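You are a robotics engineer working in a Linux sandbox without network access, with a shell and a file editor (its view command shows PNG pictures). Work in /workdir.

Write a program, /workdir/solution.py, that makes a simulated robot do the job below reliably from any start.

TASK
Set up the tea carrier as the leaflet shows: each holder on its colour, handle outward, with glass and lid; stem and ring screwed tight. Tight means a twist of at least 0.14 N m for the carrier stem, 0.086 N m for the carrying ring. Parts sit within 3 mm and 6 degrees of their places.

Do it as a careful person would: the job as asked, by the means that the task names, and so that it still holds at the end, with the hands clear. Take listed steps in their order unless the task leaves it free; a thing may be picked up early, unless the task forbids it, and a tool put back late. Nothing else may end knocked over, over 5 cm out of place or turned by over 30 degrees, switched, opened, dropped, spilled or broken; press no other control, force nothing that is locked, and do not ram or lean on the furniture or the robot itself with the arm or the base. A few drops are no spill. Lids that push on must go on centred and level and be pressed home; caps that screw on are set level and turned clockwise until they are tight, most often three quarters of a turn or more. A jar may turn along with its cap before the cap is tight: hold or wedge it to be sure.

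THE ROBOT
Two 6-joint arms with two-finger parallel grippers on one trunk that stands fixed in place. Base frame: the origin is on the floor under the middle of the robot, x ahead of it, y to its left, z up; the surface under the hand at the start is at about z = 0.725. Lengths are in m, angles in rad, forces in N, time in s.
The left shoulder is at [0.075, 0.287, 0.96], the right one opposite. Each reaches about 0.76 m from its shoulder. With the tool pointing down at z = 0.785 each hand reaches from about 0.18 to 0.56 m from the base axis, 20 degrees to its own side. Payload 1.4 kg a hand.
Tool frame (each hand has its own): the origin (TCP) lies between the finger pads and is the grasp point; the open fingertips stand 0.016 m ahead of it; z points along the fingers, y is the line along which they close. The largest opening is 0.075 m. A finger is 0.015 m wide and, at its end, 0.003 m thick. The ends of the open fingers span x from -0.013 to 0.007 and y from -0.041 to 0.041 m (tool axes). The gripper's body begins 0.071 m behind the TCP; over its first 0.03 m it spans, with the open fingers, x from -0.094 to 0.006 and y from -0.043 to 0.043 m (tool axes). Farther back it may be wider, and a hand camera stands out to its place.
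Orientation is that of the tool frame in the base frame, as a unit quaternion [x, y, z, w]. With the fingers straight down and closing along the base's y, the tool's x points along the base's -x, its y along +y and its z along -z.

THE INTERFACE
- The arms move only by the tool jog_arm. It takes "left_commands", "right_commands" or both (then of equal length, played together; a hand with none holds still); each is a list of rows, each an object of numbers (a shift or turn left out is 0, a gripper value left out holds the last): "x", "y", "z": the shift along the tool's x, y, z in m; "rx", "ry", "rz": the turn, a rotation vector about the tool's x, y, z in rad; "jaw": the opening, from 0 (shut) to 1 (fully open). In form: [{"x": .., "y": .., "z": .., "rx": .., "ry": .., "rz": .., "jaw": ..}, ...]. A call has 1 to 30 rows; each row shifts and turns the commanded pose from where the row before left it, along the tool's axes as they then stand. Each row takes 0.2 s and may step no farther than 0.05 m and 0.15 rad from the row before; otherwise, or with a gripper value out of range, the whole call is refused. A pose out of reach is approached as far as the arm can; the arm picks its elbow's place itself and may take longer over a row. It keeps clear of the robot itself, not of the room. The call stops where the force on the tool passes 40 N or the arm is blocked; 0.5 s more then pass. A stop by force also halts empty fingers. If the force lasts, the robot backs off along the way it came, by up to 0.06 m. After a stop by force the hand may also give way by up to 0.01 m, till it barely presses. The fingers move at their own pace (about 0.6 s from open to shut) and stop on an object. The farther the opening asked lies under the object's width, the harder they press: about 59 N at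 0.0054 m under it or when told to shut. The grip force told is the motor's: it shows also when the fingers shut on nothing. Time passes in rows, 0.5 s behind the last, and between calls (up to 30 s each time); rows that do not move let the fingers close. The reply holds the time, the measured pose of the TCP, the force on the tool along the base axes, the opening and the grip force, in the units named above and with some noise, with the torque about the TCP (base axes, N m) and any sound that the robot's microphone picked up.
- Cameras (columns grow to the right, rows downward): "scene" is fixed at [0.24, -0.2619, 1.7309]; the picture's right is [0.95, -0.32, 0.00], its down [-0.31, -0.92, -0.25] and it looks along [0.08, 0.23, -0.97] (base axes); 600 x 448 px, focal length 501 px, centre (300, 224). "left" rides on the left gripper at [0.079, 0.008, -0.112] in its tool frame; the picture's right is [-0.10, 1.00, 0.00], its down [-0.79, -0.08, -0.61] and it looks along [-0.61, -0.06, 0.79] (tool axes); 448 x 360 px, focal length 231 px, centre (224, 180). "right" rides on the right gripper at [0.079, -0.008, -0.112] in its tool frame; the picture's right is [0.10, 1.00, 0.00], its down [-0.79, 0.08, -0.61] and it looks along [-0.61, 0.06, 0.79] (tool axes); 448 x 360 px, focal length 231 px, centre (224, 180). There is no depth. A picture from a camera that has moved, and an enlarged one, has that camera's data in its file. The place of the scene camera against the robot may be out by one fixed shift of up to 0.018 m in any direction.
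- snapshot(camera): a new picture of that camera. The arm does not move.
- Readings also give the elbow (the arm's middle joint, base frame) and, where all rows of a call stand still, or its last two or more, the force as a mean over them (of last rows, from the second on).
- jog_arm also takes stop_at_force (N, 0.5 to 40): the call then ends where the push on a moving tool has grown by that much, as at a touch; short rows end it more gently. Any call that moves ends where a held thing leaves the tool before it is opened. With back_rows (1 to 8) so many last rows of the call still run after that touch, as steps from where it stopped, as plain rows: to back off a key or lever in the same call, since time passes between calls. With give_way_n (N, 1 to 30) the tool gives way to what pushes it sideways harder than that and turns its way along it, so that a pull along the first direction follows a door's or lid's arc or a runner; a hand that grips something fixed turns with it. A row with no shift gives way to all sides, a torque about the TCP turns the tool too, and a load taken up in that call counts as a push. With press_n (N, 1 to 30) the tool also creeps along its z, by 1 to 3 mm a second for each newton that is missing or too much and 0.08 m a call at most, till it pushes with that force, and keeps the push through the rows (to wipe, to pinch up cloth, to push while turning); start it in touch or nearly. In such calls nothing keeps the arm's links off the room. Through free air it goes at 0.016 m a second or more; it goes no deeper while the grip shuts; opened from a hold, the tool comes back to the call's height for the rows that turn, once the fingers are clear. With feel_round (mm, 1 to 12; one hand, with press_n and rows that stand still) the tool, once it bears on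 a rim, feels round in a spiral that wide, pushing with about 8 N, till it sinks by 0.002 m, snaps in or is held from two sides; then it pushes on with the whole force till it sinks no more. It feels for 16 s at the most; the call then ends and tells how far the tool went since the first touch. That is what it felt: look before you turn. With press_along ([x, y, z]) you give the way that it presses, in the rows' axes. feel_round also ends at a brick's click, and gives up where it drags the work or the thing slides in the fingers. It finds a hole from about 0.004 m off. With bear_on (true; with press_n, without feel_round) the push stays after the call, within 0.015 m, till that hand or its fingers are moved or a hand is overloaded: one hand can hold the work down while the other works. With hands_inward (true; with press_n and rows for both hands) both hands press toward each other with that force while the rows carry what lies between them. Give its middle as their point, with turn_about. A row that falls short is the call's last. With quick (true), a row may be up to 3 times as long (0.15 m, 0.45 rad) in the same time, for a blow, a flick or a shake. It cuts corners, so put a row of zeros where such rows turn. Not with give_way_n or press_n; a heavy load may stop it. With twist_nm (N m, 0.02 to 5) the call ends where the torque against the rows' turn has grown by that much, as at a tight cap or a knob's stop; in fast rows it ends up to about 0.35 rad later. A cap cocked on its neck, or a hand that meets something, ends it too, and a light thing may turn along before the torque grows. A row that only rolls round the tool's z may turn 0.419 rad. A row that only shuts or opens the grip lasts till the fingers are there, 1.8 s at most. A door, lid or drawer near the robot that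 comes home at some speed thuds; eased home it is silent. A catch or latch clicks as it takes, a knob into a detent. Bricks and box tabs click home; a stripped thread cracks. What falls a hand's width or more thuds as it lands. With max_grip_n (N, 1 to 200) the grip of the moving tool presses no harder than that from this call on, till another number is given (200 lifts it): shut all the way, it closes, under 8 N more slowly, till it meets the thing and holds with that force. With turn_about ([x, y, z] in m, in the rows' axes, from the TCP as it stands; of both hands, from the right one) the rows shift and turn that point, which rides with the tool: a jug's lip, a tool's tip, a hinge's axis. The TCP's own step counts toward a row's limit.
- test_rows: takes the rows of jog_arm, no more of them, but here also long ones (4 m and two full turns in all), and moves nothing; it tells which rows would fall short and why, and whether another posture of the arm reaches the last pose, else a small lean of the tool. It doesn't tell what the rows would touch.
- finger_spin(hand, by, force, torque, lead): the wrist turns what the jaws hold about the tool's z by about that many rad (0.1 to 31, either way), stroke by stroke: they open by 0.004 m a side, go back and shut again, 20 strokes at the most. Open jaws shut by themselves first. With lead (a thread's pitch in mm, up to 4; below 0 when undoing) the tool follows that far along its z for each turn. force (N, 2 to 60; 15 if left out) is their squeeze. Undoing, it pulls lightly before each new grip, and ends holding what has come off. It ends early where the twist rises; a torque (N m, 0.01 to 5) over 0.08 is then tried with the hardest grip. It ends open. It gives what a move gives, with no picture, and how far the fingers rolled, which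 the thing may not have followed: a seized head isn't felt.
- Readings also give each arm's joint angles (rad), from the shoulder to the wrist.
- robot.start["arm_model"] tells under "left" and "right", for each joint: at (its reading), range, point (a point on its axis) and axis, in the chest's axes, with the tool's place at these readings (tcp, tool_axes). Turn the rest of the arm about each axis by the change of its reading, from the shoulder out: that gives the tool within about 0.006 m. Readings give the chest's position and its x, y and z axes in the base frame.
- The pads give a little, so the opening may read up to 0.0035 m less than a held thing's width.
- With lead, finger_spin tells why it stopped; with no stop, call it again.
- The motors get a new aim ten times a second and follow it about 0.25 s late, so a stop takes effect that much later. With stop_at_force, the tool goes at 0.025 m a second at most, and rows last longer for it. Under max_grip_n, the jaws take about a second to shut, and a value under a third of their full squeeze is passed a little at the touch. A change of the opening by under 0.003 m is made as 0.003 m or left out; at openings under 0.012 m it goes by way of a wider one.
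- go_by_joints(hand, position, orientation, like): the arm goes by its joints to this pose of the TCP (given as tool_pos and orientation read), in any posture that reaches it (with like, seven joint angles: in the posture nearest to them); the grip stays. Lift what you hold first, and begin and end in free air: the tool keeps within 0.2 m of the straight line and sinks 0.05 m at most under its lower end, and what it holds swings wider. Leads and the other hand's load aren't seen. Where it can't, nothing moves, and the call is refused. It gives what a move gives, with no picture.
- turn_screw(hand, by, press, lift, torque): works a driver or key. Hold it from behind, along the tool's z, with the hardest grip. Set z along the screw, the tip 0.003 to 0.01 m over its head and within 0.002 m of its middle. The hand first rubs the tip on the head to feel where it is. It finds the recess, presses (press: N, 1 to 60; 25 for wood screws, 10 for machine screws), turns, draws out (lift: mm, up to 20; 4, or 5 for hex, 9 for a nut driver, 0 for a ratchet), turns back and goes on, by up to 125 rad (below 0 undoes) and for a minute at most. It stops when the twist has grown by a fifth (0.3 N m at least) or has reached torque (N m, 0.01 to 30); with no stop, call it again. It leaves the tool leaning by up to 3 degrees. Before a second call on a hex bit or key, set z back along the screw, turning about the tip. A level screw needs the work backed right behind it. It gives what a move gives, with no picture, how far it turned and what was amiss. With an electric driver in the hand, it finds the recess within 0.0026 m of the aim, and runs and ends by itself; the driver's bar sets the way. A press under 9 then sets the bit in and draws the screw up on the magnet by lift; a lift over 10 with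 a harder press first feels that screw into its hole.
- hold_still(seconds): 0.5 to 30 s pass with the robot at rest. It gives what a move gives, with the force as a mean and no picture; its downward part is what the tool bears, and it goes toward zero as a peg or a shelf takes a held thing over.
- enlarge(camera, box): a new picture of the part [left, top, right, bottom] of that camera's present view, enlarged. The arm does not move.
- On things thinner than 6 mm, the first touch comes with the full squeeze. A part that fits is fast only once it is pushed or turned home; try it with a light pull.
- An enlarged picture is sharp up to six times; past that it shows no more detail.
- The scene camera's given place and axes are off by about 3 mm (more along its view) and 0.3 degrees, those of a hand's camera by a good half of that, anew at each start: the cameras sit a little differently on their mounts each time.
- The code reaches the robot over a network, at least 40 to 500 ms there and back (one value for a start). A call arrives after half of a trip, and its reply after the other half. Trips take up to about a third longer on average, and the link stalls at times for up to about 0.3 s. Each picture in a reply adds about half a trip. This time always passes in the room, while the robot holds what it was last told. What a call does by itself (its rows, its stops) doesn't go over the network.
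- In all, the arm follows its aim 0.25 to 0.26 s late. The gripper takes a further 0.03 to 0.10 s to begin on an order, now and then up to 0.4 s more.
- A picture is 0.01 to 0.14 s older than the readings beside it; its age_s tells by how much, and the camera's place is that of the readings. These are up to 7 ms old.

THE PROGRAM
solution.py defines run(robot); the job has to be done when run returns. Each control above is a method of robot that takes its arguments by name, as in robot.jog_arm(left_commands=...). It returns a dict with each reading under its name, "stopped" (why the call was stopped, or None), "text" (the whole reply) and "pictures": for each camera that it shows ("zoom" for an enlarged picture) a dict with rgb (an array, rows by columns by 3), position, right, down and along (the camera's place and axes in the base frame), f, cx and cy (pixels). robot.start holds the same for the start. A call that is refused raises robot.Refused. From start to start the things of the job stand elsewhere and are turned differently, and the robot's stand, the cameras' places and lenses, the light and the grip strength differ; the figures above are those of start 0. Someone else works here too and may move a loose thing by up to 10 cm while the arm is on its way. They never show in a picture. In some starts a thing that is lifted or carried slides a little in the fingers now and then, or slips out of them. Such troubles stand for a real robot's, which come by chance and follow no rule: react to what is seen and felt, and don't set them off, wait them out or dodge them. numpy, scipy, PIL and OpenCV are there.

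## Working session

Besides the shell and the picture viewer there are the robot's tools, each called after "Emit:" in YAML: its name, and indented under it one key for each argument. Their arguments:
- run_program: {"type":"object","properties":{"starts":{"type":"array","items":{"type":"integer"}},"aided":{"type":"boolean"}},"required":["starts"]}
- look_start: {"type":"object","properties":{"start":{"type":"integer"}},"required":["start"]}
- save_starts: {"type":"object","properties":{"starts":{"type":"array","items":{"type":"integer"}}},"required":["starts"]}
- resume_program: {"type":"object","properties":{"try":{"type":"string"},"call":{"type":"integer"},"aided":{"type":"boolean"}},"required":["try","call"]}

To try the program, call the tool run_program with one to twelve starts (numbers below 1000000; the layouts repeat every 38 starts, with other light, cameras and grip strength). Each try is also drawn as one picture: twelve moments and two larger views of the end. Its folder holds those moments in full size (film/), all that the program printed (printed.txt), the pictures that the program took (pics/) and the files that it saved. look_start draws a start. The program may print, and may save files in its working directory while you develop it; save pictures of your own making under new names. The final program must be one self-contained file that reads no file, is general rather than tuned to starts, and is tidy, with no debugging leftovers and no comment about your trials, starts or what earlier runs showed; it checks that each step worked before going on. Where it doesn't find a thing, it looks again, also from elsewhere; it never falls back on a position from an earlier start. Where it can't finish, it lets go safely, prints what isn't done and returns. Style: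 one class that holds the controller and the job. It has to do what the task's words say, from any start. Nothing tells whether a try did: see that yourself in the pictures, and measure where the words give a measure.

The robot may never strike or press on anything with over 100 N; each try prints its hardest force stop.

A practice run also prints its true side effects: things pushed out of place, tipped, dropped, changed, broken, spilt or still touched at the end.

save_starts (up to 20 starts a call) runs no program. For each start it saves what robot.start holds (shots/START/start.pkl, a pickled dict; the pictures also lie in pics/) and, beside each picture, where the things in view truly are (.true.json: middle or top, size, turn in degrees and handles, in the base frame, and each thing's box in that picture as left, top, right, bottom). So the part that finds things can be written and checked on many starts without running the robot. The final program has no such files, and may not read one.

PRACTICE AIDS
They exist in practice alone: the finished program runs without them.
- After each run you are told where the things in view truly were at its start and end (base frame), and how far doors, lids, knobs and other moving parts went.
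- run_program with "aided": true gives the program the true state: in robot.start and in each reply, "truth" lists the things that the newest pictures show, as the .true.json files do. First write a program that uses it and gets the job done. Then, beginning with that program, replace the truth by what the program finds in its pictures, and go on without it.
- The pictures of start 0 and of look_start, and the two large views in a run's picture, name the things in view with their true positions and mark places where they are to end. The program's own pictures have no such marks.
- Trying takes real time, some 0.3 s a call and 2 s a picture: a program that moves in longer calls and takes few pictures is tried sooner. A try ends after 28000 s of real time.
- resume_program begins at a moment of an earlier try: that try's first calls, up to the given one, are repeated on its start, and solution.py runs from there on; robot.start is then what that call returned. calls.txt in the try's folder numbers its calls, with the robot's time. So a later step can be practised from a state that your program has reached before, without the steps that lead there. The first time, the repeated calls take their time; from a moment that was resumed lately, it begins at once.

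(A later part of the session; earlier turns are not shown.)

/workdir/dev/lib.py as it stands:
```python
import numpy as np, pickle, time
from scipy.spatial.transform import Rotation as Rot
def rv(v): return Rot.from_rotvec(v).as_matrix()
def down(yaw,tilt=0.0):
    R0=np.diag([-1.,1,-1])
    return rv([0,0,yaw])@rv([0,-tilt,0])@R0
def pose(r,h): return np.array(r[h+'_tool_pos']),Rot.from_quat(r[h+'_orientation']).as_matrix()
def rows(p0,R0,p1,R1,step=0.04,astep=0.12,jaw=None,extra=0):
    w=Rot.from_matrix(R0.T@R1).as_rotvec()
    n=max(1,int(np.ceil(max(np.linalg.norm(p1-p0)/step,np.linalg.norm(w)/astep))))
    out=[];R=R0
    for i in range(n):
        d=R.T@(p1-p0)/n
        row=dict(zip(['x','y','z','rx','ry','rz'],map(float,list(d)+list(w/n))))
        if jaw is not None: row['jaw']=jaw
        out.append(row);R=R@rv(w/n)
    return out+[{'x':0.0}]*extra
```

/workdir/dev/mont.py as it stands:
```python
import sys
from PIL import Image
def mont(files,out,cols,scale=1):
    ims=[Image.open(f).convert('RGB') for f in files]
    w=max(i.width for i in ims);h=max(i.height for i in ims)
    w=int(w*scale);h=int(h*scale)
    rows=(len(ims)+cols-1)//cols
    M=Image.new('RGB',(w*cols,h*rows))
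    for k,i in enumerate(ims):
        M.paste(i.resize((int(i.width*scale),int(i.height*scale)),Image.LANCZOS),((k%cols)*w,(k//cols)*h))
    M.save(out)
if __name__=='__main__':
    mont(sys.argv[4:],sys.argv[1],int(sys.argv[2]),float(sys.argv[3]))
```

```bash
cd /workdir; cut -c1-330 runs/004_start2/printed.txt; ls runs/004_start2/pics | wc -l; ls -la --time-style=full-iso runs/004_start2 | head
```

```text
/workdir/runs/004_start2 ['Refused', 'start']
jog 0.95 t 1.8 err [-0.5 -1.2  0.3] [ 0.02 -0.11  0.19] [-0.2, -0.4, -0.4] None []
t: 1.8
left_tool_pos: [0.2889, 0.4194, 0.983]
left_orientation: [0.0, 1.0, 0.007, -0.003]
left_wrist_force: [-0.8, 0.3, 0.1]
left_moment: [0.01, 0.01, 0.01]
left_opening: 0.075
left_grip_force: 0.0
left_joint angles: [-0.403, 0.096, 0.0, 1.714, 1.332, 1.585, -0.403]
left_elbow: [0.1021, 0.318, 1.2231]
right_tool_pos: [0.3495, -0.3012, 0.9803]
right_orientation: [-0.151, 0.988, 0.0, 0.001]
right_wrist_force: [-0.2, -0.4, -0.4]
right_moment: [0.0, 0.03, -0.01]
right_opening: 0.075
right_grip_force: 0.0
right_joint angles: [0.037, 0.225, 0.0, 1.573, 1.34, 1.569, -0.269]
right_elbow: [0.1391, -0.297, 1.2169]
right joints allow a turn about the tool's z of: [2.443, -1.745]
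chest position: [0.0001, 0.0001, 0.96]
chest axes: [[1.0, 0.0, 0.0], [0.0, 1.0, 0.0], [0.0, 0.0, 1.0]]
dict_keys(['stopped', 'text', 't', 'left_tool_pos', 'left_orientation', 'left_wrist_force', 'left_moment', 'left_opening', 'left_grip_force', 'left_joint angles', 'left_elbow', 'right_tool_pos', 'right_orientation', 'right_wrist_force', 'right_moment', 'right_opening', 'right_grip_force', 'right_joint angles', 'right_elbow', "ri
jog 0.86 t 3.4 err [-1.3 -0.6  0.7] [ 0.05 -0.22  0.04] [-2.9, -1.7, -0.4] None []
jog 0.47 t 4.3 err [-1.   0.5  0.8] [ 0.2  -0.43  0.15] [-0.7, 0.7, -0.3] None []
jog 0.45 t 5.2 err [-1.   0.5  0.8] [ 0.2  -0.43  0.15] [0.4, -1.0, 0.3] None []
jog 0.82 t 6.4 err [1.7 0.6 4.5] [ 0.05 -0.22  0.04] [0.1, 0.1, 0.1] None []
jog 0.43 t 7.3 err [1.5 0.5 4.7] [ 0.05 -0.22  0.04] [-0.3, 0.8, 0.4] None []
jog 0.44 t 8.2 err [-1.   0.   3.2] [0.   0.   0.04] [-0.5, 0.2, -0.7] None []
jog 0.43 t 9.0 err [-0.6  0.   2.3] [ 0.02 -0.11  0.04] [0.4, -0.1, 0.7] None []
jog 0.42 t 9.9 err [-1.2  0.2  2.5] [ 0.05 -0.22 -0.07] [-1.1, -0.9, -0.2] None []
jog 0.42 t 10.7 err [-0.7  0.1  1. ] [ 0.05 -0.22 -0.07] [-1.9, -0.7, -0.7] None []
jog 0.55 t 11.5 err [0.1 1.  0.6] [ 0.02 -0.11 -0.07] [0.8, 0.9, 0.6] None []
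jog 0.42 t 12.4 err [-0.7 -0.2 -1.6] [-0.18  0.31  0.04] [-0.2, -0.5, 0.2] None []
jog 0.41 t 13.2 err [-0.1 -0.7 -1.7] [-0.2   0.43  0.04] [0.8, 0.4, 0.2] None []
jog 0.44 t 14.1 err [-0.5 -1.  -1.7] [-0.2   0.43  0.04] [0.1, -0.6, 0.7] None []
jog 0.42 t 14.9 err [ 0.4 -1.1 -2. ] [-0.2   0.43  0.04] [0.8, -0.1, 0.1] None []
jog 0.43 t 15.8 err [ 0.  -1.7 -1.9] [-0.2   0.43  0.04] [0.5, 0.7, 1.1] None []
jog 0.56 t 16.6 err [-0.8 -2.  -1.9] [-0.2   0.43  0.15] [-0.1, -0.2, -0.2] None []
jog 0.43 t 17.5 err [-1.4 -2.3 -1.5] [-0.2   0.43  0.15] [-0.1, -1.0, 0.7] None []
jog 0.43 t 18.3 err [-0.2 -1.2 -0.1] [-0.05  0.22  0.15] [-1.6, -1.4, 0.1] None []
jog 0.44 t 19.2 err [-0.6 -1.8 -0.1] [-0.02  0.11  0.15] [-1.4, -0.6, -0.2] None []
jog 0.43 t 20.0 err [-0.3 -0.4 -0.1] [-0.02  0.11  0.04] [0.2, -0.7, -0.2] None []
jog 0.42 t 20.9 err [0.3 0.9 0.1] [0.   0.   0.04] [-0.3, 0.7, 0.2] None []
jog 0.56 t 21.7 err [ 0.5  1.3 -0.1] [-0.02  0.11 -0.07] [0.5, -0.3, 0.5] None []
jog 0.42 t 22.6 err [-0.5  1.2 -1.3] [-0.18  0.31  0.04] [0.5, 0.9, 0.4] None []
jog 0.41 t 23.4 err [-1.2  1.8 -1.5] [-0.2   0.43  0.04] [0.9, -0.4, 0.4] None []
jog 0.4 t 24.2 err [-0.9  1.1 -1.6] [-0.2   0.43  0.04] [0.9, 0.4, -0.2] None []
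jog 0.4 t 25.1 err [-0.9  1.6 -2.3] [-0.18  0.31  0.04] [0.3, 0.0, 0.4] None []
jog 0.4 t 26.0 err [-1.3  0.4 -3.6] [-0.2   0.43  0.04] [0.9, 0.0, -0.1] None []
jog 0.58 t 26.8 err [-1.8  0.5 -3.4] [-0.2   0.43  0.04] [-0.2, -1.2, -0.7] None []
jog 0.44 t 27.7 err [-0.6  1.  -3.4] [-0.18  0.31  0.04] [-0.3, 0.2, -0.3] None []
jog 0.44 t 28.5 err [-0.3  1.1 -1.7] [-0.07  0.34  0.04] [0.0, 0.5, -1.1] None []
jog 0.44 t 29.4 err [-0.3  0.8 -1.2] [-0.07  0.34  0.04] [0.9, 0.0, 0.6] None []
jog 0.44 t 30.2 err [-1.1  1.  -0.3] [-0.07  0.34  0.04] [0.2, 0.0, 0.3] None []
jog 0.43 t 31.1 err [-0.6  1.   0.2] [-0.02  0.11 -0.07] [0.0, 0.1, -0.1] None []
jog 0.58 t 31.9 err [0.  1.7 1.9] [ 0.05 -0.22  0.04] [0.2, 0.3, -0.5] None []
jog 0.46 t 32.8 err [0.3 1.5 2.4] [ 0.18 -0.31  0.04] [0.0, 0.2, 0.2] None []
snap 0.5719258785247803 taken [{'name': 'tea carrier', 'centre': [0.4, -0.145, 0.734], 'size': [0.208, 0.208, 0.018], 'yaw': -90.0, 'tilt': 0, 'foot_top_z': [0.725, 0.743]}, {'name': 'red glass holder', 'centre': [0.435, 0.021, 0.743], 'size': [0.066, 0.049, 0.036], 'yaw': 39.0, 'tilt': 0, 'foot_top_z': [0.725, 0.761]}, {'name':
enl 0.38184428215026855 2.00 times; it has an f, cx and cy of its own
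hold 0.7986862659454346 t: 34.8
left_tool_pos: [0.2888, 0.4194, 0.9829]
left_orientation: [0.0, 1.0, 0.007, -0.003]
left_wrist_force: [0.2, 0.1, 0.6]
left_mean force: [-0.07, 0.04, -0.08]
left_moment: [0.03, 0.0, 0.0]
left_opening: 0.075
left_grip_force: 0.0
left_joint angles: [-0.403, 0.098, 0.0, 1.714, 1.332, 1.585, -0.403]
left_elbow: [0.1021, 0.318, 1.2231]
right_tool_pos: [0.3964, -0.1476, 0.8481]
right_orientation: [-0.199, 0.98, 0.0, 0.002]
right_wrist_force: [-0.4, 0.3, -0.3]
right_mean force: [-0.14, -0.06, 0.13]
right_moment: [-0.02, -0.02, -0.01]
right_opening: 0.075
right_grip_force: 0.1
right_joint angles: [0.422, 0.627, 0.0, 1.529, 0.981, 1.571, 0.023]
right_elbow: [0.219, -0.228, 1.1741]
chest position: [0.0001, 0.0001, 0.96]
chest axes: [[1.0, 0.0, 0.0], [0.0, 1.0, 0.0], [0.0, 0.0, 1.0]]
gbj 0.5346739292144775 35.9 [ 0.4  1.  -0.5] [-0.15  0.05 -0.13]
gbj 0.4194314479827881 36.7 [ 0.3  0.9 -0.6] [-0.15  0.05 -0.13]
gbj 0.5492446422576904 37.6 [-0.7  0.5 -0.6] [-0.2   0.16 -0.13]
gbj 0.5382866859436035 38.6 [-0.1  0.1 -1.9] [-0.25  0.27  0.11]
t: 38.6
left_tool_pos: [0.2887, 0.4196, 0.983]
left_orientation: [-0.001, 1.0, 0.007, -0.003]
left_wrist_force: [0.7, -0.3, -0.4]
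left_moment: [-0.04, -0.01, 0.02]
left_opening: 0.075
left_grip_force: 0.0
left_joint angles: [-0.405, 0.096, 0.0, 1.714, 1.332, 1.585, -0.403]
left_elbow: [0.1021, 0.318, 1.2231]
right_tool_pos: [0.3999, -0.1449, 0.8481]
right_orientation: [-0.196, 0.961, 0.038, 0.192]
right_wrist_force: [-0.8, -0.3, -0.3]
right_moment: [-0.02, -0.02, 0.06]
right_opening: 0.075
right_grip_force: 0.1
right_joint angles: [0.429, 0.316, 0.0, 2.007, 0.422, 1.583, 0.024]
right_elbow: [0.1532, -0.2571, 1.2109]
chest position: [0.0001, 0.0001, 0.96]
chest axes: [[1.0, 0.0, 0.0], [0.0, 1.0, 0.0], [0.0, 0.0, 1.0]]
test 0.12968087196350098 {'stopped': None, 'text': "right hand would fall short: row 2 (row 2: the arm can't take that pose from this posture; short by 0.112 m and 0.0 rad; no clear posture reaches the last pose from here)", 'right hand would fall short': "row 2 (row 2: the arm can't take that pose from this posture; short by 0.
12
total 1248
drwxr-xr-x 4 agent agent    4096 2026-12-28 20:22:50.416293830 +0000 .
drwxr-xr-x 5 agent agent    4096 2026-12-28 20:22:23.276292685 +0000 ..
-rw-r--r-- 1 agent agent     819 1970-01-01 00:00:00.000000000 +0000 calls.txt
drwxr-xr-x 2 agent agent    4096 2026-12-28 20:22:50.408293829 +0000 film
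-rw-r--r-- 1 agent agent 1239417 1970-01-01 00:00:00.000000000 +0000 film.png
drwxr-xr-x 2 agent agent    4096 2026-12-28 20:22:46.039419389 +0000 pics
-rw-r--r-- 1 agent agent   11193 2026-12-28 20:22:45.521952519 +0000 printed.txt
-rw-r--r-- 1 agent agent    2033 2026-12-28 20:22:23.282542562 +0000 solution.py
```

```bash
cd /workdir
python3 - <<'E'
import pickle,numpy as np,sys
sys.path.insert(0,'dev')
from lib import *
np.set_printoptions(precision=5,suppress=True,linewidth=200)
for s in [0,1,2,3]:
  st=pickle.load(open(f'shots/{s}/start.pkl','rb'))
  for h in ['left','right']:
    m=st['arm_model'][h]
    q=np.array(m['at']);P=np.array(m['point']);A=np.array(m['axis']);tcp=np.array(m['tcp']);R=np.array(m['tool_axes']).T
    q0=np.array([0,0,0,np.pi/2,np.pi/2,np.pi/2,0])
    for j in [6,5,4,3,1,0]:
        Q=rv(A[j]/np.linalg.norm(A[j])*(q0[j]-q[j]))
        for k in range(j+1,7):
            P[k]=P[j]+Q@(P[k]-P[j]);A[k]=Q@A[k]
        tcp=P[j]+Q@(tcp-P[j]);R=Q@R
    print(s,h,P[[0,1,3,4,5,6]].round(4).tolist(),tcp,R.round(4).tolist())
    if s==0: print(A.round(3).tolist())
    p,Rr=pose(st,h);pic=st['pictures'][h]
    Rc=np.array([pic['right'],pic['down'],pic['along']]).T
    print('   cam',Rr.T@(pic['position']-p),(Rr.T@Rc).T.round(4).tolist())
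E
```

```text
0 left [[0.06, 0.3, -0.0409], [0.08, 0.3, 0.0], [0.08, 0.3, 0.264], [0.325, 0.2999, 0.324], [0.3645, 0.3, 0.25], [0.325, 0.3001, 0.2147]] [0.28101 0.30008 0.08375] [[-1.0, -0.0, 0.0001], [-0.0, 1.0, 0.0001], [-0.0001, 0.0001, -1.0]]
[[0.0, 0.0, -1.0], [0.0, 1.0, 0.0], [0.0, 0.0, 0.0], [0.0, 1.0, 0.0], [0.0, 1.0, 0.0], [1.0, 0.0, 0.0], [-0.0, -0.0, 1.0]]
   cam [ 0.07885  0.0084  -0.11232] [[-0.0987, 0.9951, -0.0001], [-0.7866, -0.0781, -0.6125], [-0.6095, -0.0603, 0.7904]]
0 right [[0.06, -0.3, -0.0409], [0.08, -0.2999, 0.0], [0.0799, -0.3, 0.264], [0.325, -0.2999, 0.324], [0.3645, -0.3, 0.25], [0.3249, -0.3, 0.2147]] [ 0.28098 -0.30002  0.08368] [[-1.0, -0.0002, 0.0001], [-0.0002, 1.0, 0.0], [-0.0001, 0.0, -1.0]]
[[0.0, 0.0, 1.0], [-0.0, 1.0, 0.0], [0.0, 0.0, 0.0], [-0.0, 1.0, 0.0], [-0.0, 1.0, 0.0], [-1.0, -0.0, -0.0], [0.0, 0.0, -1.0]]
   cam [ 0.079   -0.00724 -0.11333] [[0.0956, 0.9954, -0.001], [-0.7867, 0.075, -0.6127], [-0.6099, 0.0594, 0.7903]]
1 left [[0.06, 0.3, -0.0409], [0.08, 0.3, -0.0], [0.08, 0.3, 0.264], [0.325, 0.3, 0.324], [0.3645, 0.3, 0.25], [0.325, 0.3, 0.2147]] [0.28094 0.30001 0.08375] [[-1.0, -0.0001, -0.0001], [-0.0001, 1.0, -0.0001], [0.0001, -0.0001, -1.0]]
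   cam [ 0.07939  0.00743 -0.11246] [[-0.0987, 0.9951, 0.0003], [-0.7874, -0.0779, -0.6114], [-0.6084, -0.0607, 0.7913]]
1 right [[0.06, -0.3, -0.0409], [0.08, -0.3, 0.0], [0.08, -0.2999, 0.264], [0.325, -0.3, 0.324], [0.3645, -0.3, 0.25], [0.325, -0.3, 0.2147]] [ 0.28092 -0.29993  0.08367] [[-1.0, -0.0001, -0.0001], [0.0, 1.0, 0.0001], [0.0001, 0.0001, -1.0]]
   cam [ 0.07941 -0.00807 -0.11307] [[0.0966, 0.9953, -0.0017], [-0.7879, 0.0755, -0.6112], [-0.6082, 0.0604, 0.7915]]
2 left [[0.06, 0.3, -0.0409], [0.08, 0.2999, 0.0], [0.08, 0.3, 0.264], [0.325, 0.3, 0.324], [0.3645, 0.3, 0.2501], [0.325, 0.3, 0.2147]] [0.28106 0.29998 0.08374] [[-1.0, -0.0001, 0.0001], [0.0, 1.0, -0.0], [-0.0001, -0.0, -1.0]]
   cam [ 0.07888  0.00838 -0.11242] [[-0.0953, 0.9955, -0.0002], [-0.7864, -0.0754, -0.6131], [-0.6105, -0.0582, 0.7899]]
2 right [[0.06, -0.3, -0.0409], [0.08, -0.2999, 0.0], [0.08, -0.3, 0.264], [0.325, -0.3, 0.324], [0.3645, -0.3, 0.25], [0.325, -0.3, 0.2147]] [ 0.28098 -0.3      0.08375] [[-1.0, -0.0, 0.0001], [0.0, 1.0, -0.0], [-0.0, -0.0, -1.0]]
   cam [ 0.07883 -0.00744 -0.11322] [[0.1006, 0.9949, -0.0004], [-0.7866, 0.0793, -0.6124], [-0.6092, 0.0619, 0.7906]]
3 left [[0.06, 0.3, -0.0409], [0.08, 0.3, 0.0], [0.0801, 0.3, 0.264], [0.325, 0.3, 0.324], [0.3645, 0.3, 0.25], [0.325, 0.3, 0.2147]] [0.28097 0.3     0.08365] [[-1.0, 0.0001, -0.0], [0.0001, 1.0, -0.0001], [-0.0, -0.0001, -1.0]]
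   cam [ 0.07916  0.00816 -0.11253] [[-0.0968, 0.9954, 0.0009], [-0.7869, -0.0761, -0.6124], [-0.6095, -0.06, 0.7904]]
3 right [[0.06, -0.3, -0.0409], [0.08, -0.3, 0.0], [0.08, -0.3, 0.264], [0.325, -0.3, 0.324], [0.3645, -0.3, 0.25], [0.325, -0.3, 0.2147]] [ 0.28099 -0.30005  0.08367] [[-1.0, -0.0, 0.0], [-0.0, 1.0, -0.0001], [-0.0001, -0.0001, -1.0]]
   cam [ 0.07904 -0.00759 -0.11291] [[0.0961, 0.9953, 0.0004], [-0.7872, 0.0763, -0.6119], [-0.609, 0.0587, 0.791]]
```

```bash
cd /workdir; cat >> dev/lib.py <<'E'

BASE={'left':np.array([0.06,0.3,0.96]),'right':np.array([0.06,-0.3,0.96])}
def rx(a): c,s=np.cos(a),np.sin(a); return np.array([[1,0,0],[0,c,-s],[0,s,c]])
def ry(a): c,s=np.cos(a),np.sin(a); return np.array([[c,0,s],[0,1,0],[-s,0,c]])
def rz(a): c,s=np.cos(a),np.sin(a); return np.array([[c,-s,0],[s,c,0],[0,0,1]])
FLIP=np.diag([-1.,1,-1])
LO=np.array([-2.5,-1.536,0.035-np.pi/2,-1.536-np.pi/2,-1.536,-2.059]);HI=np.array([2.5,2.059,3.054-np.pi/2,1.536-np.pi/2,1.536,2.059])
def fk(h,q,full=False):
    R=rz(q[0]);p=BASE[h]+R@[0.02,0,0];P=[BASE[h],p];A=[R[:,2],R[:,1]]
    R=R@ry(q[1]);p=p+R@[0,0,0.264];P.append(p);A.append(R[:,1])
    R=R@ry(q[2]);p=p+R@[0.245,0,0.06];P.append(p);A.append(R[:,1])
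    R=R@ry(q[3]);p=p+R@[0,0,-0.074];P.append(p);A.append(R[:,0])
    R=R@rx(q[4]);P.append(p);A.append(R[:,2])
    R=R@rz(q[5]);p=p+R@[-0.044,0,-0.1663]
    if full: return p,R@FLIP,np.array(P),np.array(A)
    return p,R@FLIP
def ik(h,p,R):
    G=R@FLIP;w=p-G@[-0.044,0,-0.1663]-BASE[h]
    q0=np.arctan2(w[1],w[0]);M=rz(-q0)@G
    pitch=np.arctan2(M[0,2],M[2,2]);q4=-np.arcsin(np.clip(M[1,2],-1,1));q5=np.arctan2(M[1,0],M[1,1])
    r=np.hypot(w[0],w[1])-0.02+0.074*np.sin(pitch);z=w[2]+0.074*np.cos(pitch)
    a,b=0.264,np.hypot(0.245,0.06);d=np.hypot(r,z)
    if d>a+b: return None
    bend=np.arccos((d*d-a*a-b*b)/(2*a*b))
    q1=np.arctan2(r,z)-np.arctan2(b*np.sin(bend),a+b*np.cos(bend));q2=bend-np.arctan2(0.245,0.06)
    return np.array([q0,q1,q2,pitch-q1-q2,q4,q5])
def ok(q,m=0.03): return q is not None and (q>LO+m).all() and (q<HI-m).all()
def readq(r,h):
    j=np.array(r[h+'_joint angles']);s=1 if h=='right' else -1
    return np.array([s*j[0],j[1],j[3]-np.pi/2,j[4]-np.pi/2,-s*(j[5]-np.pi/2),-s*j[6]])
E
python3 - <<'E'
import pickle,numpy as np,sys
sys.path.insert(0,'dev')
from lib import *
np.set_printoptions(precision=4,suppress=True,linewidth=200)
for s in [0,1]:
  st=pickle.load(open(f'shots/{s}/start.pkl','rb'))
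  for h in ['left','right']:
    p,R=pose(st,h);q=readq(st,h);print(q,ik(h,p,R)-q,fk(h,q)[0]-p)
print('reach vs z, tilt (roll0) | vertical roll 90')
for z in [0.745,0.79,0.82,0.86,0.88,0.9,0.93,0.96,0.99,1.02]:
    out=[]
    for yaw,t in [(0,0),(0,10),(0,20),(0,30),(0,40),(0,50),(0,60),(0,90),(60,0),(90,0),(110,0)]:
        rs=[r for r in np.arange(0.1,0.8,0.005) if ok(ik('right',BASE['right']*[1,1,0]+[r,0,z],down(np.radians(yaw),np.radians(t))))]
        out.append('%.2f-%.3f'%(min(rs),max(rs)) if rs else '-')
    print(z,out)
E
```

```text
[-0.695   0.143  -0.0138 -0.1328  0.0022  0.693 ] [ 0.0013 -0.0009  0.0001  0.0013  0.0004  0.0007] [-0.     -0.0005 -0.0002]
[ 0.55    0.291  -0.1428 -0.1488 -0.0032 -0.546 ] [ 0.0007  0.0017 -0.0019  0.0012 -0.0013 -0.0007] [-0.0001 -0.0001  0.0001]
[-0.216   0.36   -0.0038 -0.3548  0.0052  0.218 ] [-0.0004 -0.0008  0.0002  0.0005  0.0007  0.0004] [ 0.0002  0.     -0.0002]
[-0.536   0.442  -0.1188 -0.3368 -0.0102  0.534 ] [-0.0006 -0.0002  0.0005 -0.0001 -0.0005  0.0006] [0.0002 0.0002 0.0001]
reach vs z, tilt (roll0) | vertical roll 90
0.745 ['0.10-0.490', '0.11-0.530', '0.15-0.575', '0.20-0.615', '0.24-0.655', '0.27-0.690', '0.34-0.715', '0.60-0.745', '0.10-0.510', '0.10-0.530', '0.12-0.545']
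0.79 ['0.10-0.485', '0.10-0.525', '0.13-0.570', '0.18-0.610', '0.23-0.655', '0.27-0.690', '0.30-0.720', '0.58-0.760', '0.10-0.505', '0.10-0.525', '0.10-0.540']
0.82 ['0.10-0.480', '0.10-0.520', '0.10-0.565', '0.13-0.610', '0.20-0.650', '0.26-0.685', '0.30-0.720', '0.56-0.765', '0.10-0.500', '0.10-0.520', '0.10-0.535']
0.86 ['0.10-0.470', '0.10-0.510', '0.10-0.555', '0.10-0.600', '0.12-0.640', '0.21-0.680', '0.28-0.715', '0.53-0.770', '0.10-0.490', '0.10-0.510', '0.10-0.525']
0.88 ['0.10-0.460', '0.10-0.505', '0.10-0.550', '0.10-0.595', '0.11-0.635', '0.15-0.680', '0.26-0.715', '0.51-0.775', '0.10-0.480', '0.10-0.500', '0.10-0.515']
0.9 ['0.10-0.450', '0.10-0.500', '0.10-0.540', '0.10-0.585', '0.10-0.630', '0.14-0.675', '0.19-0.710', '0.48-0.775', '0.10-0.470', '0.10-0.490', '0.10-0.505']
0.93 ['0.10-0.425', '0.10-0.485', '0.10-0.530', '0.10-0.575', '0.10-0.620', '0.13-0.665', '0.17-0.705', '0.41-0.775', '0.10-0.445', '0.10-0.470', '0.10-0.485']
0.96 ['0.10-0.400', '0.10-0.465', '0.10-0.515', '0.10-0.560', '0.10-0.610', '0.10-0.655', '0.16-0.695', '0.35-0.770', '0.10-0.420', '0.10-0.440', '0.10-0.455']
0.99 ['0.10-0.360', '0.10-0.440', '0.10-0.500', '0.10-0.545', '0.10-0.595', '0.10-0.640', '0.13-0.685', '0.32-0.770', '0.11-0.380', '0.13-0.400', '0.15-0.415']
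1.02 ['0.17-0.285', '0.11-0.400', '0.10-0.475', '0.10-0.525', '0.10-0.575', '0.10-0.625', '0.13-0.670', '0.24-0.765', '0.18-0.305', '0.21-0.325', '0.22-0.340']/workdir/dev/lib.py:41: RuntimeWarning: invalid value encountered in arccos
  bend=np.arccos((d*d-a*a-b*b)/(2*a*b))
```

```bash
cd /workdir
python3 -c "
from PIL import Image
Image.open('shots/9/pics/000_scene.png').resize((1800,1344),Image.LANCZOS).crop((300,500,1800,1250)).save('dev/m.png')"
cat > solution.py <<'E'
import sys,os,time,pickle
sys.path.insert(0,'/workdir/dev')
from lib import *
def run(robot):
    out=[]
    for c in [(185,250),(230,250),(290,245),(330,225),(328,250),(328,300),(328,350),(390,338),(385,298),(490,325),(255,335),(225,290),(175,330)]:
        r=robot.enlarge(camera='scene',box=[c[0]-50,c[1]-37,c[0]+50,c[1]+37]); out.append(r)
    pickle.dump(out,open('log.pkl','wb'))
E
```

```text
(no output)
```

Emit:
run_program:
  starts: [9]
  aided: true

```text
start 9: the program ran to its end; ended at 10 s after 13 calls; force stops 0; side effects: none; picture: runs/005_start9/film.png
truly, at the start (base frame, m): tea carrier middle [0.438, 0.044, 0.734], turned -89.0 degrees; red glass holder middle [0.457, 0.228, 0.743], turned 35.0 degrees; small tea glass middle [0.382, -0.126, 0.764], turned 176.0 degrees; tea lid middle [0.657, 0.242, 0.738], turned -107.0 degrees; yellow glass holder middle [0.34, 0.319, 0.743], turned 13.0 degrees; small tea glass middle [0.462, -0.127, 0.764], turned 94.0 degrees; tea lid middle [0.676, 0.132, 0.738], turned -95.0 degrees; green glass holder middle [0.349, 0.222, 0.743], turned 50.0 degrees; small tea glass middle [0.537, -0.128, 0.764], turned -83.0 degrees; tea lid middle [0.627, 0.044, 0.738], turned -120.0 degrees; blue glass holder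 middle [0.545, 0.225, 0.743], turned 53.0 degrees; small tea glass middle [0.297, -0.174, 0.764], turned 133.0 degrees; tea lid middle [0.748, -0.226, 0.738], turned 160.0 degrees; white glass holder middle [0.44, 0.336, 0.743], turned -53.0 degrees; small tea glass middle [0.394, -0.228, 0.764], turned 63.0 degrees; tea lid middle [0.642, -0.089, 0.738], turned 25.0 degrees
truly, at the end (base frame, m): tea carrier middle [0.438, 0.044, 0.734], turned -89.0 degrees; red glass holder middle [0.457, 0.228, 0.743], turned 35.0 degrees; small tea glass middle [0.382, -0.126, 0.764], turned 176.0 degrees; tea lid middle [0.657, 0.242, 0.738], turned -107.0 degrees; yellow glass holder middle [0.34, 0.319, 0.743], turned 13.0 degrees; small tea glass middle [0.462, -0.127, 0.764], turned 94.0 degrees; tea lid middle [0.676, 0.132, 0.738], turned -95.0 degrees; green glass holder middle [0.349, 0.222, 0.743], turned 50.0 degrees; small tea glass middle [0.537, -0.128, 0.764], turned -83.0 degrees; tea lid middle [0.627, 0.044, 0.738], turned -120.0 degrees; blue glass holder middle [0.545, 0.225, 0.743], turned 53.0 degrees; small tea glass middle [0.297, -0.174, 0.764], turned 133.0 degrees; tea lid middle [0.748, -0.226, 0.738], turned 160.0 degrees; white glass holder middle [0.44, 0.336, 0.743], turned -53.0 degrees; small tea glass middle [0.394, -0.228, 0.764], turned 63.0 degrees; tea lid middle [0.642, -0.089, 0.738], turned 25.0 degrees
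```

```bash
cd /workdir; R=$(ls -d runs/*_start9 | tail -1); python3 dev/mont.py dev/m.png 3 1 $R/pics/00{1,3,5,6,7,8,9}_zoom.png $R/pics/01{1,2}_zoom.png; python3 -c "
import pickle
L=pickle.load(open('$R/log.pkl','rb'))
for r in L: print([t['name'] for t in r['truth'] if not any(k in t['name'] for k in ['holder','glass','tea lid'])],len(r['truth']))
"
```

```text
['tea carrier'] 16
['tea carrier'] 16
['tea carrier'] 16
['tea carrier'] 16
['tea carrier'] 16
['tea carrier'] 16
['tea carrier'] 16
['tea carrier'] 16
['tea carrier'] 16
['tea carrier'] 16
['tea carrier'] 16
['tea carrier'] 16
['tea carrier'] 16Traceback (most recent call last):
  File "/workdir/dev/mont.py", line 13, in <module>
    mont(sys.argv[4:],sys.argv[1],int(sys.argv[2]),float(sys.argv[3]))
    ~~~~^^^^^^^^^^^^^^^^^^^^^^^^^^^^^^^^^^^^^^^^^^^^^^^^^^^^^^^^^^^^^^
  File "/workdir/dev/mont.py", line 4, in mont
    ims=[Image.open(f).convert('RGB') for f in files]
         ~~~~~~~~~~^^^
    fp = builtins.open(filename, "rb")
FileNotFoundError: [Errno 2] No such file or directory: 'runs/005_start9/pics/009_zoom.png'
```

View /workdir/dev/m.png

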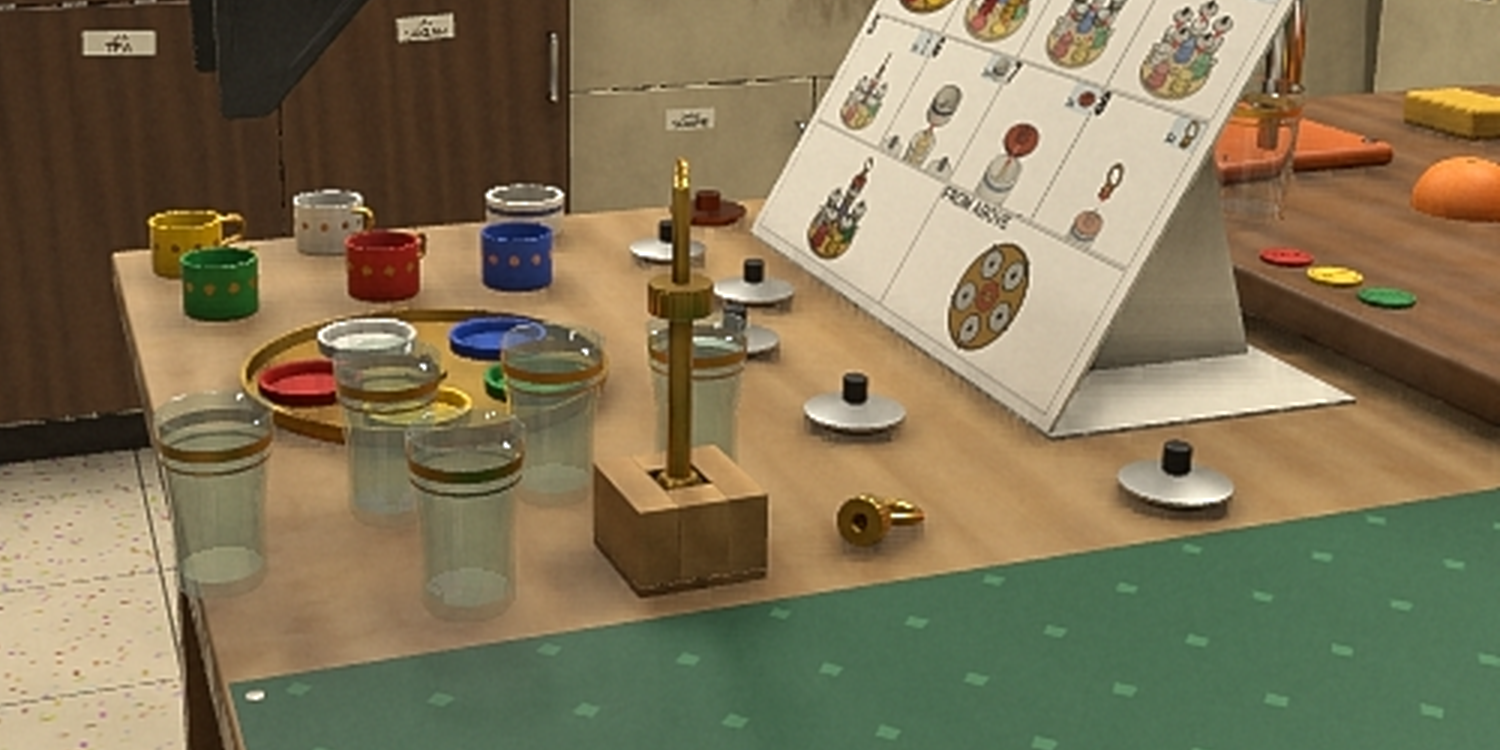

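```bash
cd /workdir; cat >> dev/lib.py <<'E'
def montage(ims,out,cols,scale=1,labels=None):
    import cv2
    w=int(max(i.shape[1] for i in ims)*scale);h=int(max(i.shape[0] for i in ims)*scale)
    M=np.zeros((h*((len(ims)+cols-1)//cols),w*cols,3),np.uint8)
    for k,i in enumerate(ims):
        if i.ndim==2: i=np.dstack([i]*3)
        i=cv2.resize(np.ascontiguousarray(i).astype(np.uint8),None,fx=scale,fy=scale,interpolation=cv2.INTER_AREA if scale<1 else cv2.INTER_CUBIC)[:h,:w].copy()
        cv2.putText(i,str(labels[k]) if labels else str(k),(3,14),0,.45,(0,255,255))
        M[(k//cols)*h:(k//cols)*h+i.shape[0],(k%cols)*w:(k%cols)*w+i.shape[1]]=i
    cv2.imwrite(out,M[...,::-1])
E
python3 - <<'E'
import pickle,sys
sys.path.insert(0,'dev')
from lib import *
L=pickle.load(open('runs/005_start9/log.pkl','rb'))
montage([L[i]['pictures']['zoom']['rgb'] for i in [0,2,3,4,5,6,7,9,10]],'dev/m.png',3)
print({k:v for k,v in L[0]['pictures']['zoom'].items() if k!='rgb'})
E
```

```text
{'position': array([ 0.2315, -0.9251,  1.0836]), 'right': array([ 0.9522, -0.3054,  0.    ]), 'down': array([-0.0712, -0.2218, -0.9725]), 'along': array([ 0.297 ,  0.926 , -0.2329]), 'f': 3692.6, 'cx': 990.0, 'cy': 68.0, 'age_s': 0.023}
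```

View /workdir/dev/m.png

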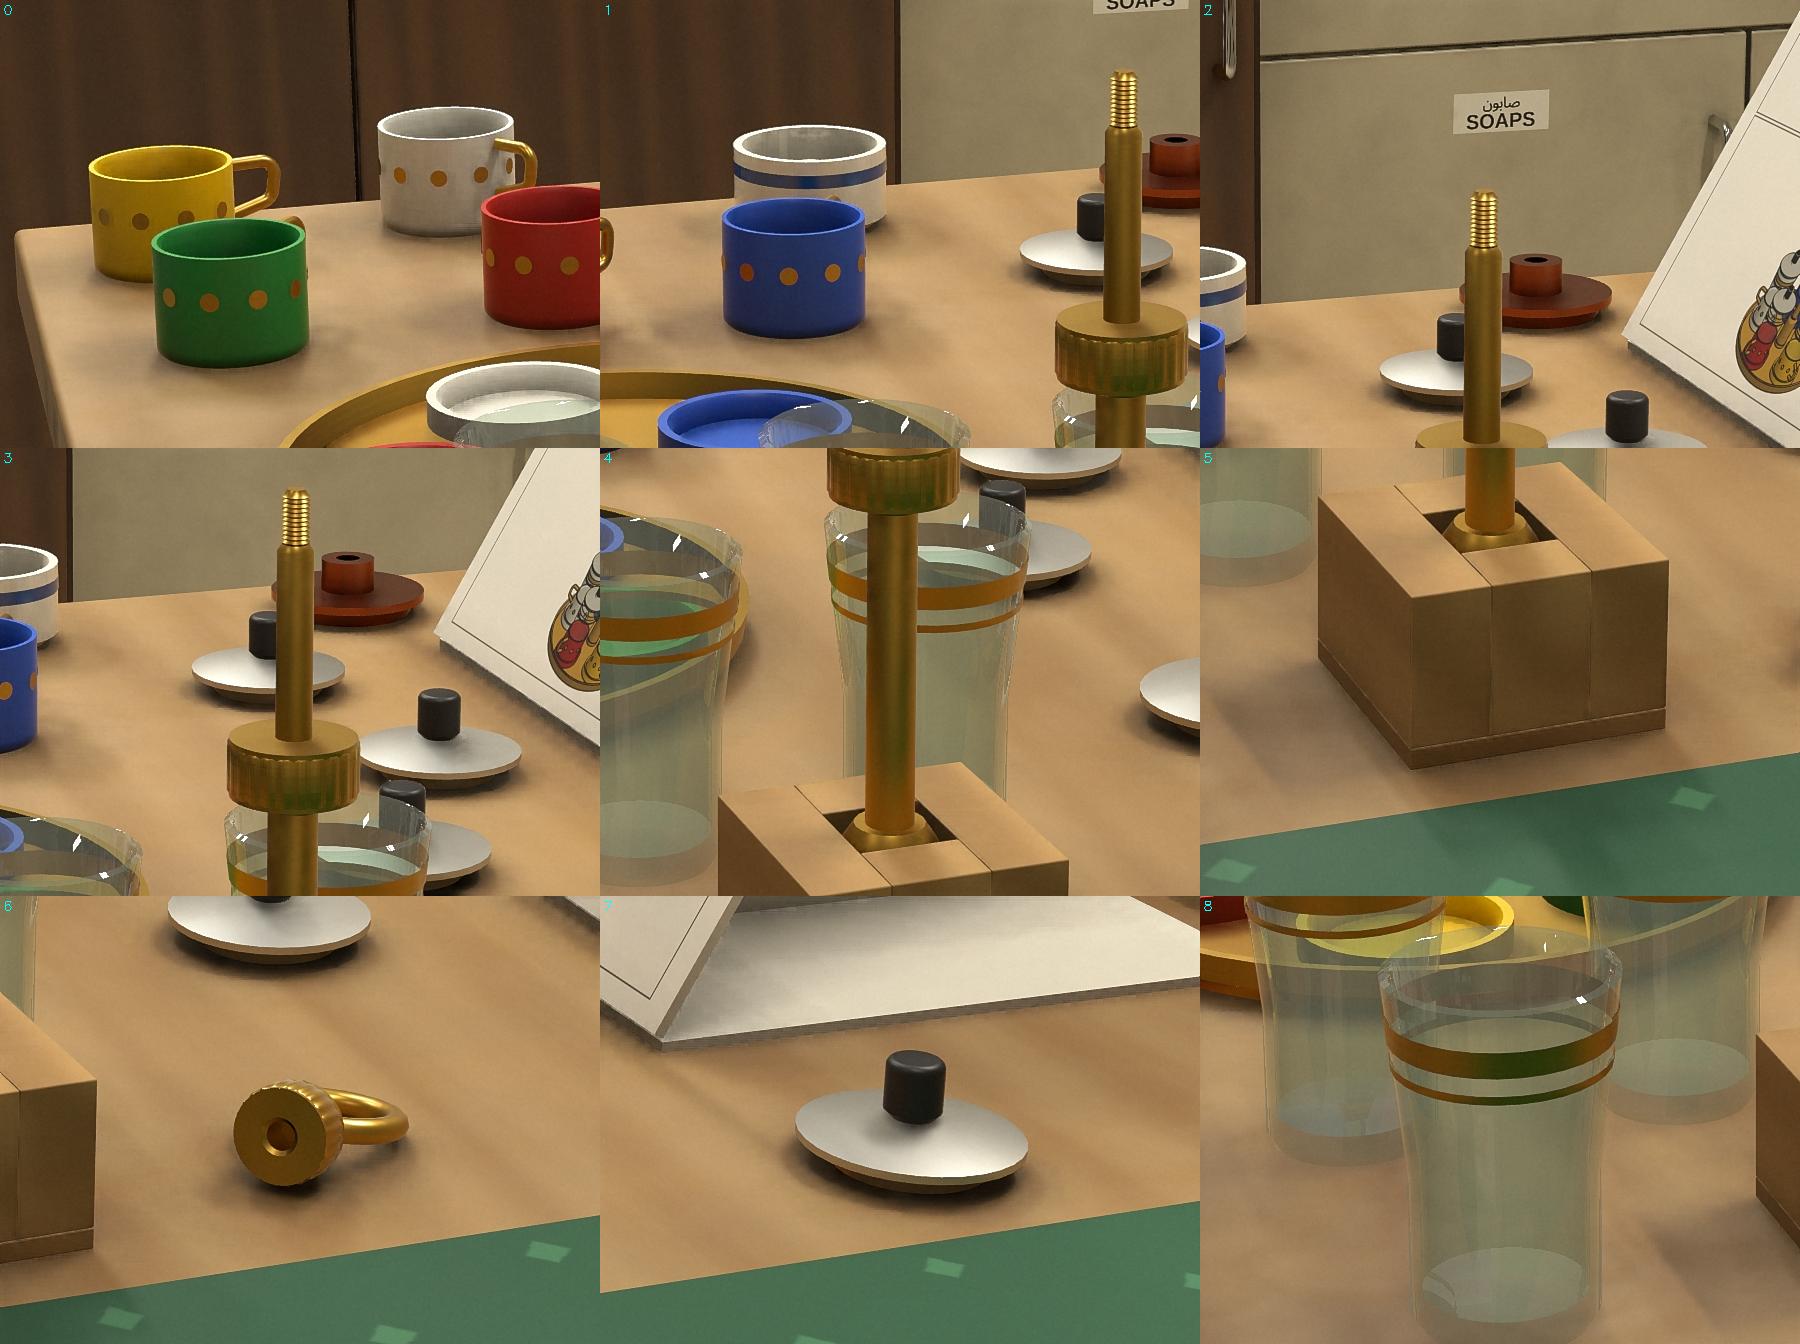

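```bash
cd /workdir; cat >> dev/lib.py <<'E'
class Dev:
    def __init__(s,robot):
        s.robot=robot;s.r=robot.start;s.cmd={h:pose(s.r,h) for h in BASE};s.log=[]
    def go(s,h,p1,R1,kw={},**k):
        p1=np.array(p1,float);rw=rows(*s.cmd[h],p1,R1,**k)
        for i in range(0,len(rw),30):
            s.r=s.robot.jog_arm(**{h+'_commands':rw[i:i+30]},**kw)
            if s.r['stopped']: print('STOP',s.r['stopped']);break
        s.cmd[h]=(p1,R1);return s.r
    def gbj(s,h,p,R):
        s.r=s.robot.go_by_joints(hand=h,position=[float(a) for a in p],orientation=[float(a) for a in Rot.from_matrix(R).as_quat()]);s.cmd[h]=(np.array(p,float),R);return s.r
    def snap(s,cam,box=None,**tag):
        r=s.robot.snapshot(camera=cam) if box is None else s.robot.enlarge(camera=cam,box=[float(b) for b in box])
        e=dict(cam=cam,pic=r['pictures'][cam if box is None else 'zoom'],r={k:v for k,v in s.r.items() if k not in('pictures','text','truth')},truth=r.get('truth'),cmd=dict(s.cmd),**tag)
        s.log.append(e);return e
    def save(s): pickle.dump(s.log,open('log.pkl','wb'))
E
cat > solution.py <<'E'
import sys,os,time,pickle
sys.path.insert(0,'/workdir/dev')
from lib import *
def run(robot):
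    d=Dev(robot);rng=np.random.default_rng(1)
    T=np.array([t for t in robot.start['truth'] if t['name']=='tea carrier'][0]['centre'])
    park={'left':([0.25,0.45,1.0],down(0.4)),'right':([0.25,-0.5,1.0],down(-0.4))}
    for h in BASE: d.go(h,*park[h])
    d.snap('scene')
    for h in ['right','left']:
        n=0
        while n<45:
            az=np.arctan2(*(T-BASE[h])[[1,0]])
            R=down(az+rng.uniform(-1.7,1.7),rng.uniform(-0.5,0.5))@rx(rng.uniform(-.15,.15))
            dist=rng.uniform(0.2,0.42)
            C=T+np.append(rng.uniform(-.08,.08,2),0)-R@np.array([-0.25,0,0.97])*dist
            p=C-R@[0.079,0,-0.112]
            q=ik(h,p,R)
            if not ok(q,0.1) or p[2]<0.84 or p[0]>0.55 or p[0]<0.22: continue
            if p[2]<0.97 and p[1]<T[1]-0.08: continue
            p0,R0=d.cmd[h]
            w=Rot.from_matrix(R0.T@R).as_rotvec()
            if p0[2]>0.97 and p[2]<0.97 and p0[1]<T[1]-0.08 or p[2]>0.97 and p0[2]<0.97 and p[1]<T[1]-0.08: continue
            if not all(ok(ik(h,p0+(p-p0)*a,R0@rv(w*a)),0.05) for a in np.linspace(0,1,20)): continue
            d.go(h,p,R,extra=2);d.snap(h);n+=1
            if n%5==0:
                d.go(h,p+rng.uniform(-.006,.006,3),R,extra=1);d.snap(h,small=True)
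        p,R=d.cmd[h];d.gbj(h,[0.33,0.5*BASE[h][1],1.0],down(0,0.2));d.go(h,*park[h])
    d.save()
E
```

```text
(no output)
```

Emit:
run_program:
  starts: [10]
  aided: true

```text
start 10: the program ran to its end; ended at 326 s after 223 calls; force stops 0; side effects: none; picture: runs/006_start10/film.png
truly, at the start (base frame, m): tea carrier middle [0.412, -0.039, 0.734], turned -92.0 degrees; red glass holder middle [0.414, 0.109, 0.743], turned 178.0 degrees; small tea glass middle [0.259, -0.145, 0.764], turned 171.0 degrees; tea lid middle [0.6, 0.144, 0.738], turned -75.0 degrees; yellow glass holder middle [0.313, 0.223, 0.743], turned 41.0 degrees; small tea glass middle [0.365, -0.221, 0.764], turned -84.0 degrees; tea lid middle [0.58, 0.058, 0.738], turned -85.0 degrees; green glass holder middle [0.316, 0.125, 0.743], turned -102.0 degrees; small tea glass middle [0.468, -0.207, 0.764], turned 77.0 degrees; tea lid middle [0.571, -0.12, 0.738], turned -76.0 degrees; blue glass holder middle [0.504, 0.14, 0.743], turned -180.0 degrees; small tea glass middle [0.336, -0.304, 0.764], turned 152.0 degrees; tea lid middle [0.556, -0.205, 0.738], turned 119.0 degrees; white glass holder middle [0.404, 0.22, 0.743], turned 59.0 degrees; small tea glass middle [0.42, -0.292, 0.764], turned 0.0 degrees; tea lid middle [0.746, -0.298, 0.738], turned -108.0 degrees
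truly, at the end (base frame, m): tea carrier middle [0.412, -0.039, 0.734], turned -92.0 degrees; red glass holder middle [0.414, 0.109, 0.743], turned 178.0 degrees; small tea glass middle [0.259, -0.145, 0.764], turned 171.0 degrees; tea lid middle [0.6, 0.144, 0.738], turned -75.0 degrees; yellow glass holder middle [0.313, 0.223, 0.743], turned 41.0 degrees; small tea glass middle [0.365, -0.221, 0.764], turned -84.0 degrees; tea lid middle [0.58, 0.058, 0.738], turned -85.0 degrees; green glass holder middle [0.316, 0.125, 0.743], turned -102.0 degrees; small tea glass middle [0.468, -0.207, 0.764], turned 77.0 degrees; tea lid middle [0.571, -0.12, 0.738], turned -76.0 degrees; blue glass holder middle [0.504, 0.14, 0.743], turned -180.0 degrees; small tea glass middle [0.336, -0.304, 0.764], turned 152.0 degrees; tea lid middle [0.556, -0.205, 0.738], turned 119.0 degrees; white glass holder middle [0.404, 0.22, 0.743], turned 59.0 degrees; small tea glass middle [0.42, -0.292, 0.764], turned 0.0 degrees; tea lid middle [0.746, -0.298, 0.738], turned -108.0 degrees
```

```bash
cd /workdir; python3 - <<'E'
import pickle,sys,glob
sys.path.insert(0,'dev')
from lib import *
L=pickle.load(open(sorted(glob.glob('runs/*_start10/log.pkl'))[-1],'rb'))
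import cv2
ims=[]
for e in L[1::7]:
    p=e['pic'];im=p['rgb'].copy()
    Rc=np.array([p['right'],p['down'],p['along']])
    T=[t for t in L[0]['truth'] if t['name']=='tea carrier'][0]['centre']
    a=np.linspace(0,6.28,60);X=np.c_[T[0]+.104*np.cos(a),T[1]+.104*np.sin(a),a*0+.737]
    c=(X-p['position'])@Rc.T;uv=c[:,:2]/c[:,2:]*p['f']+[p['cx'],p['cy']]
    for u in uv: cv2.circle(im,tuple(u.astype(int)),1,(255,0,255),-1)
    ims.append(im)
montage(ims[:16],'dev/m.png',4)
print(len(L),[len(e['truth']) for e in L[:20]])
E
```

```text
109 [16, 16, 16, 16, 16, 16, 16, 16, 16, 16, 16, 16, 16, 16, 16, 16, 16, 16, 16, 16]
```

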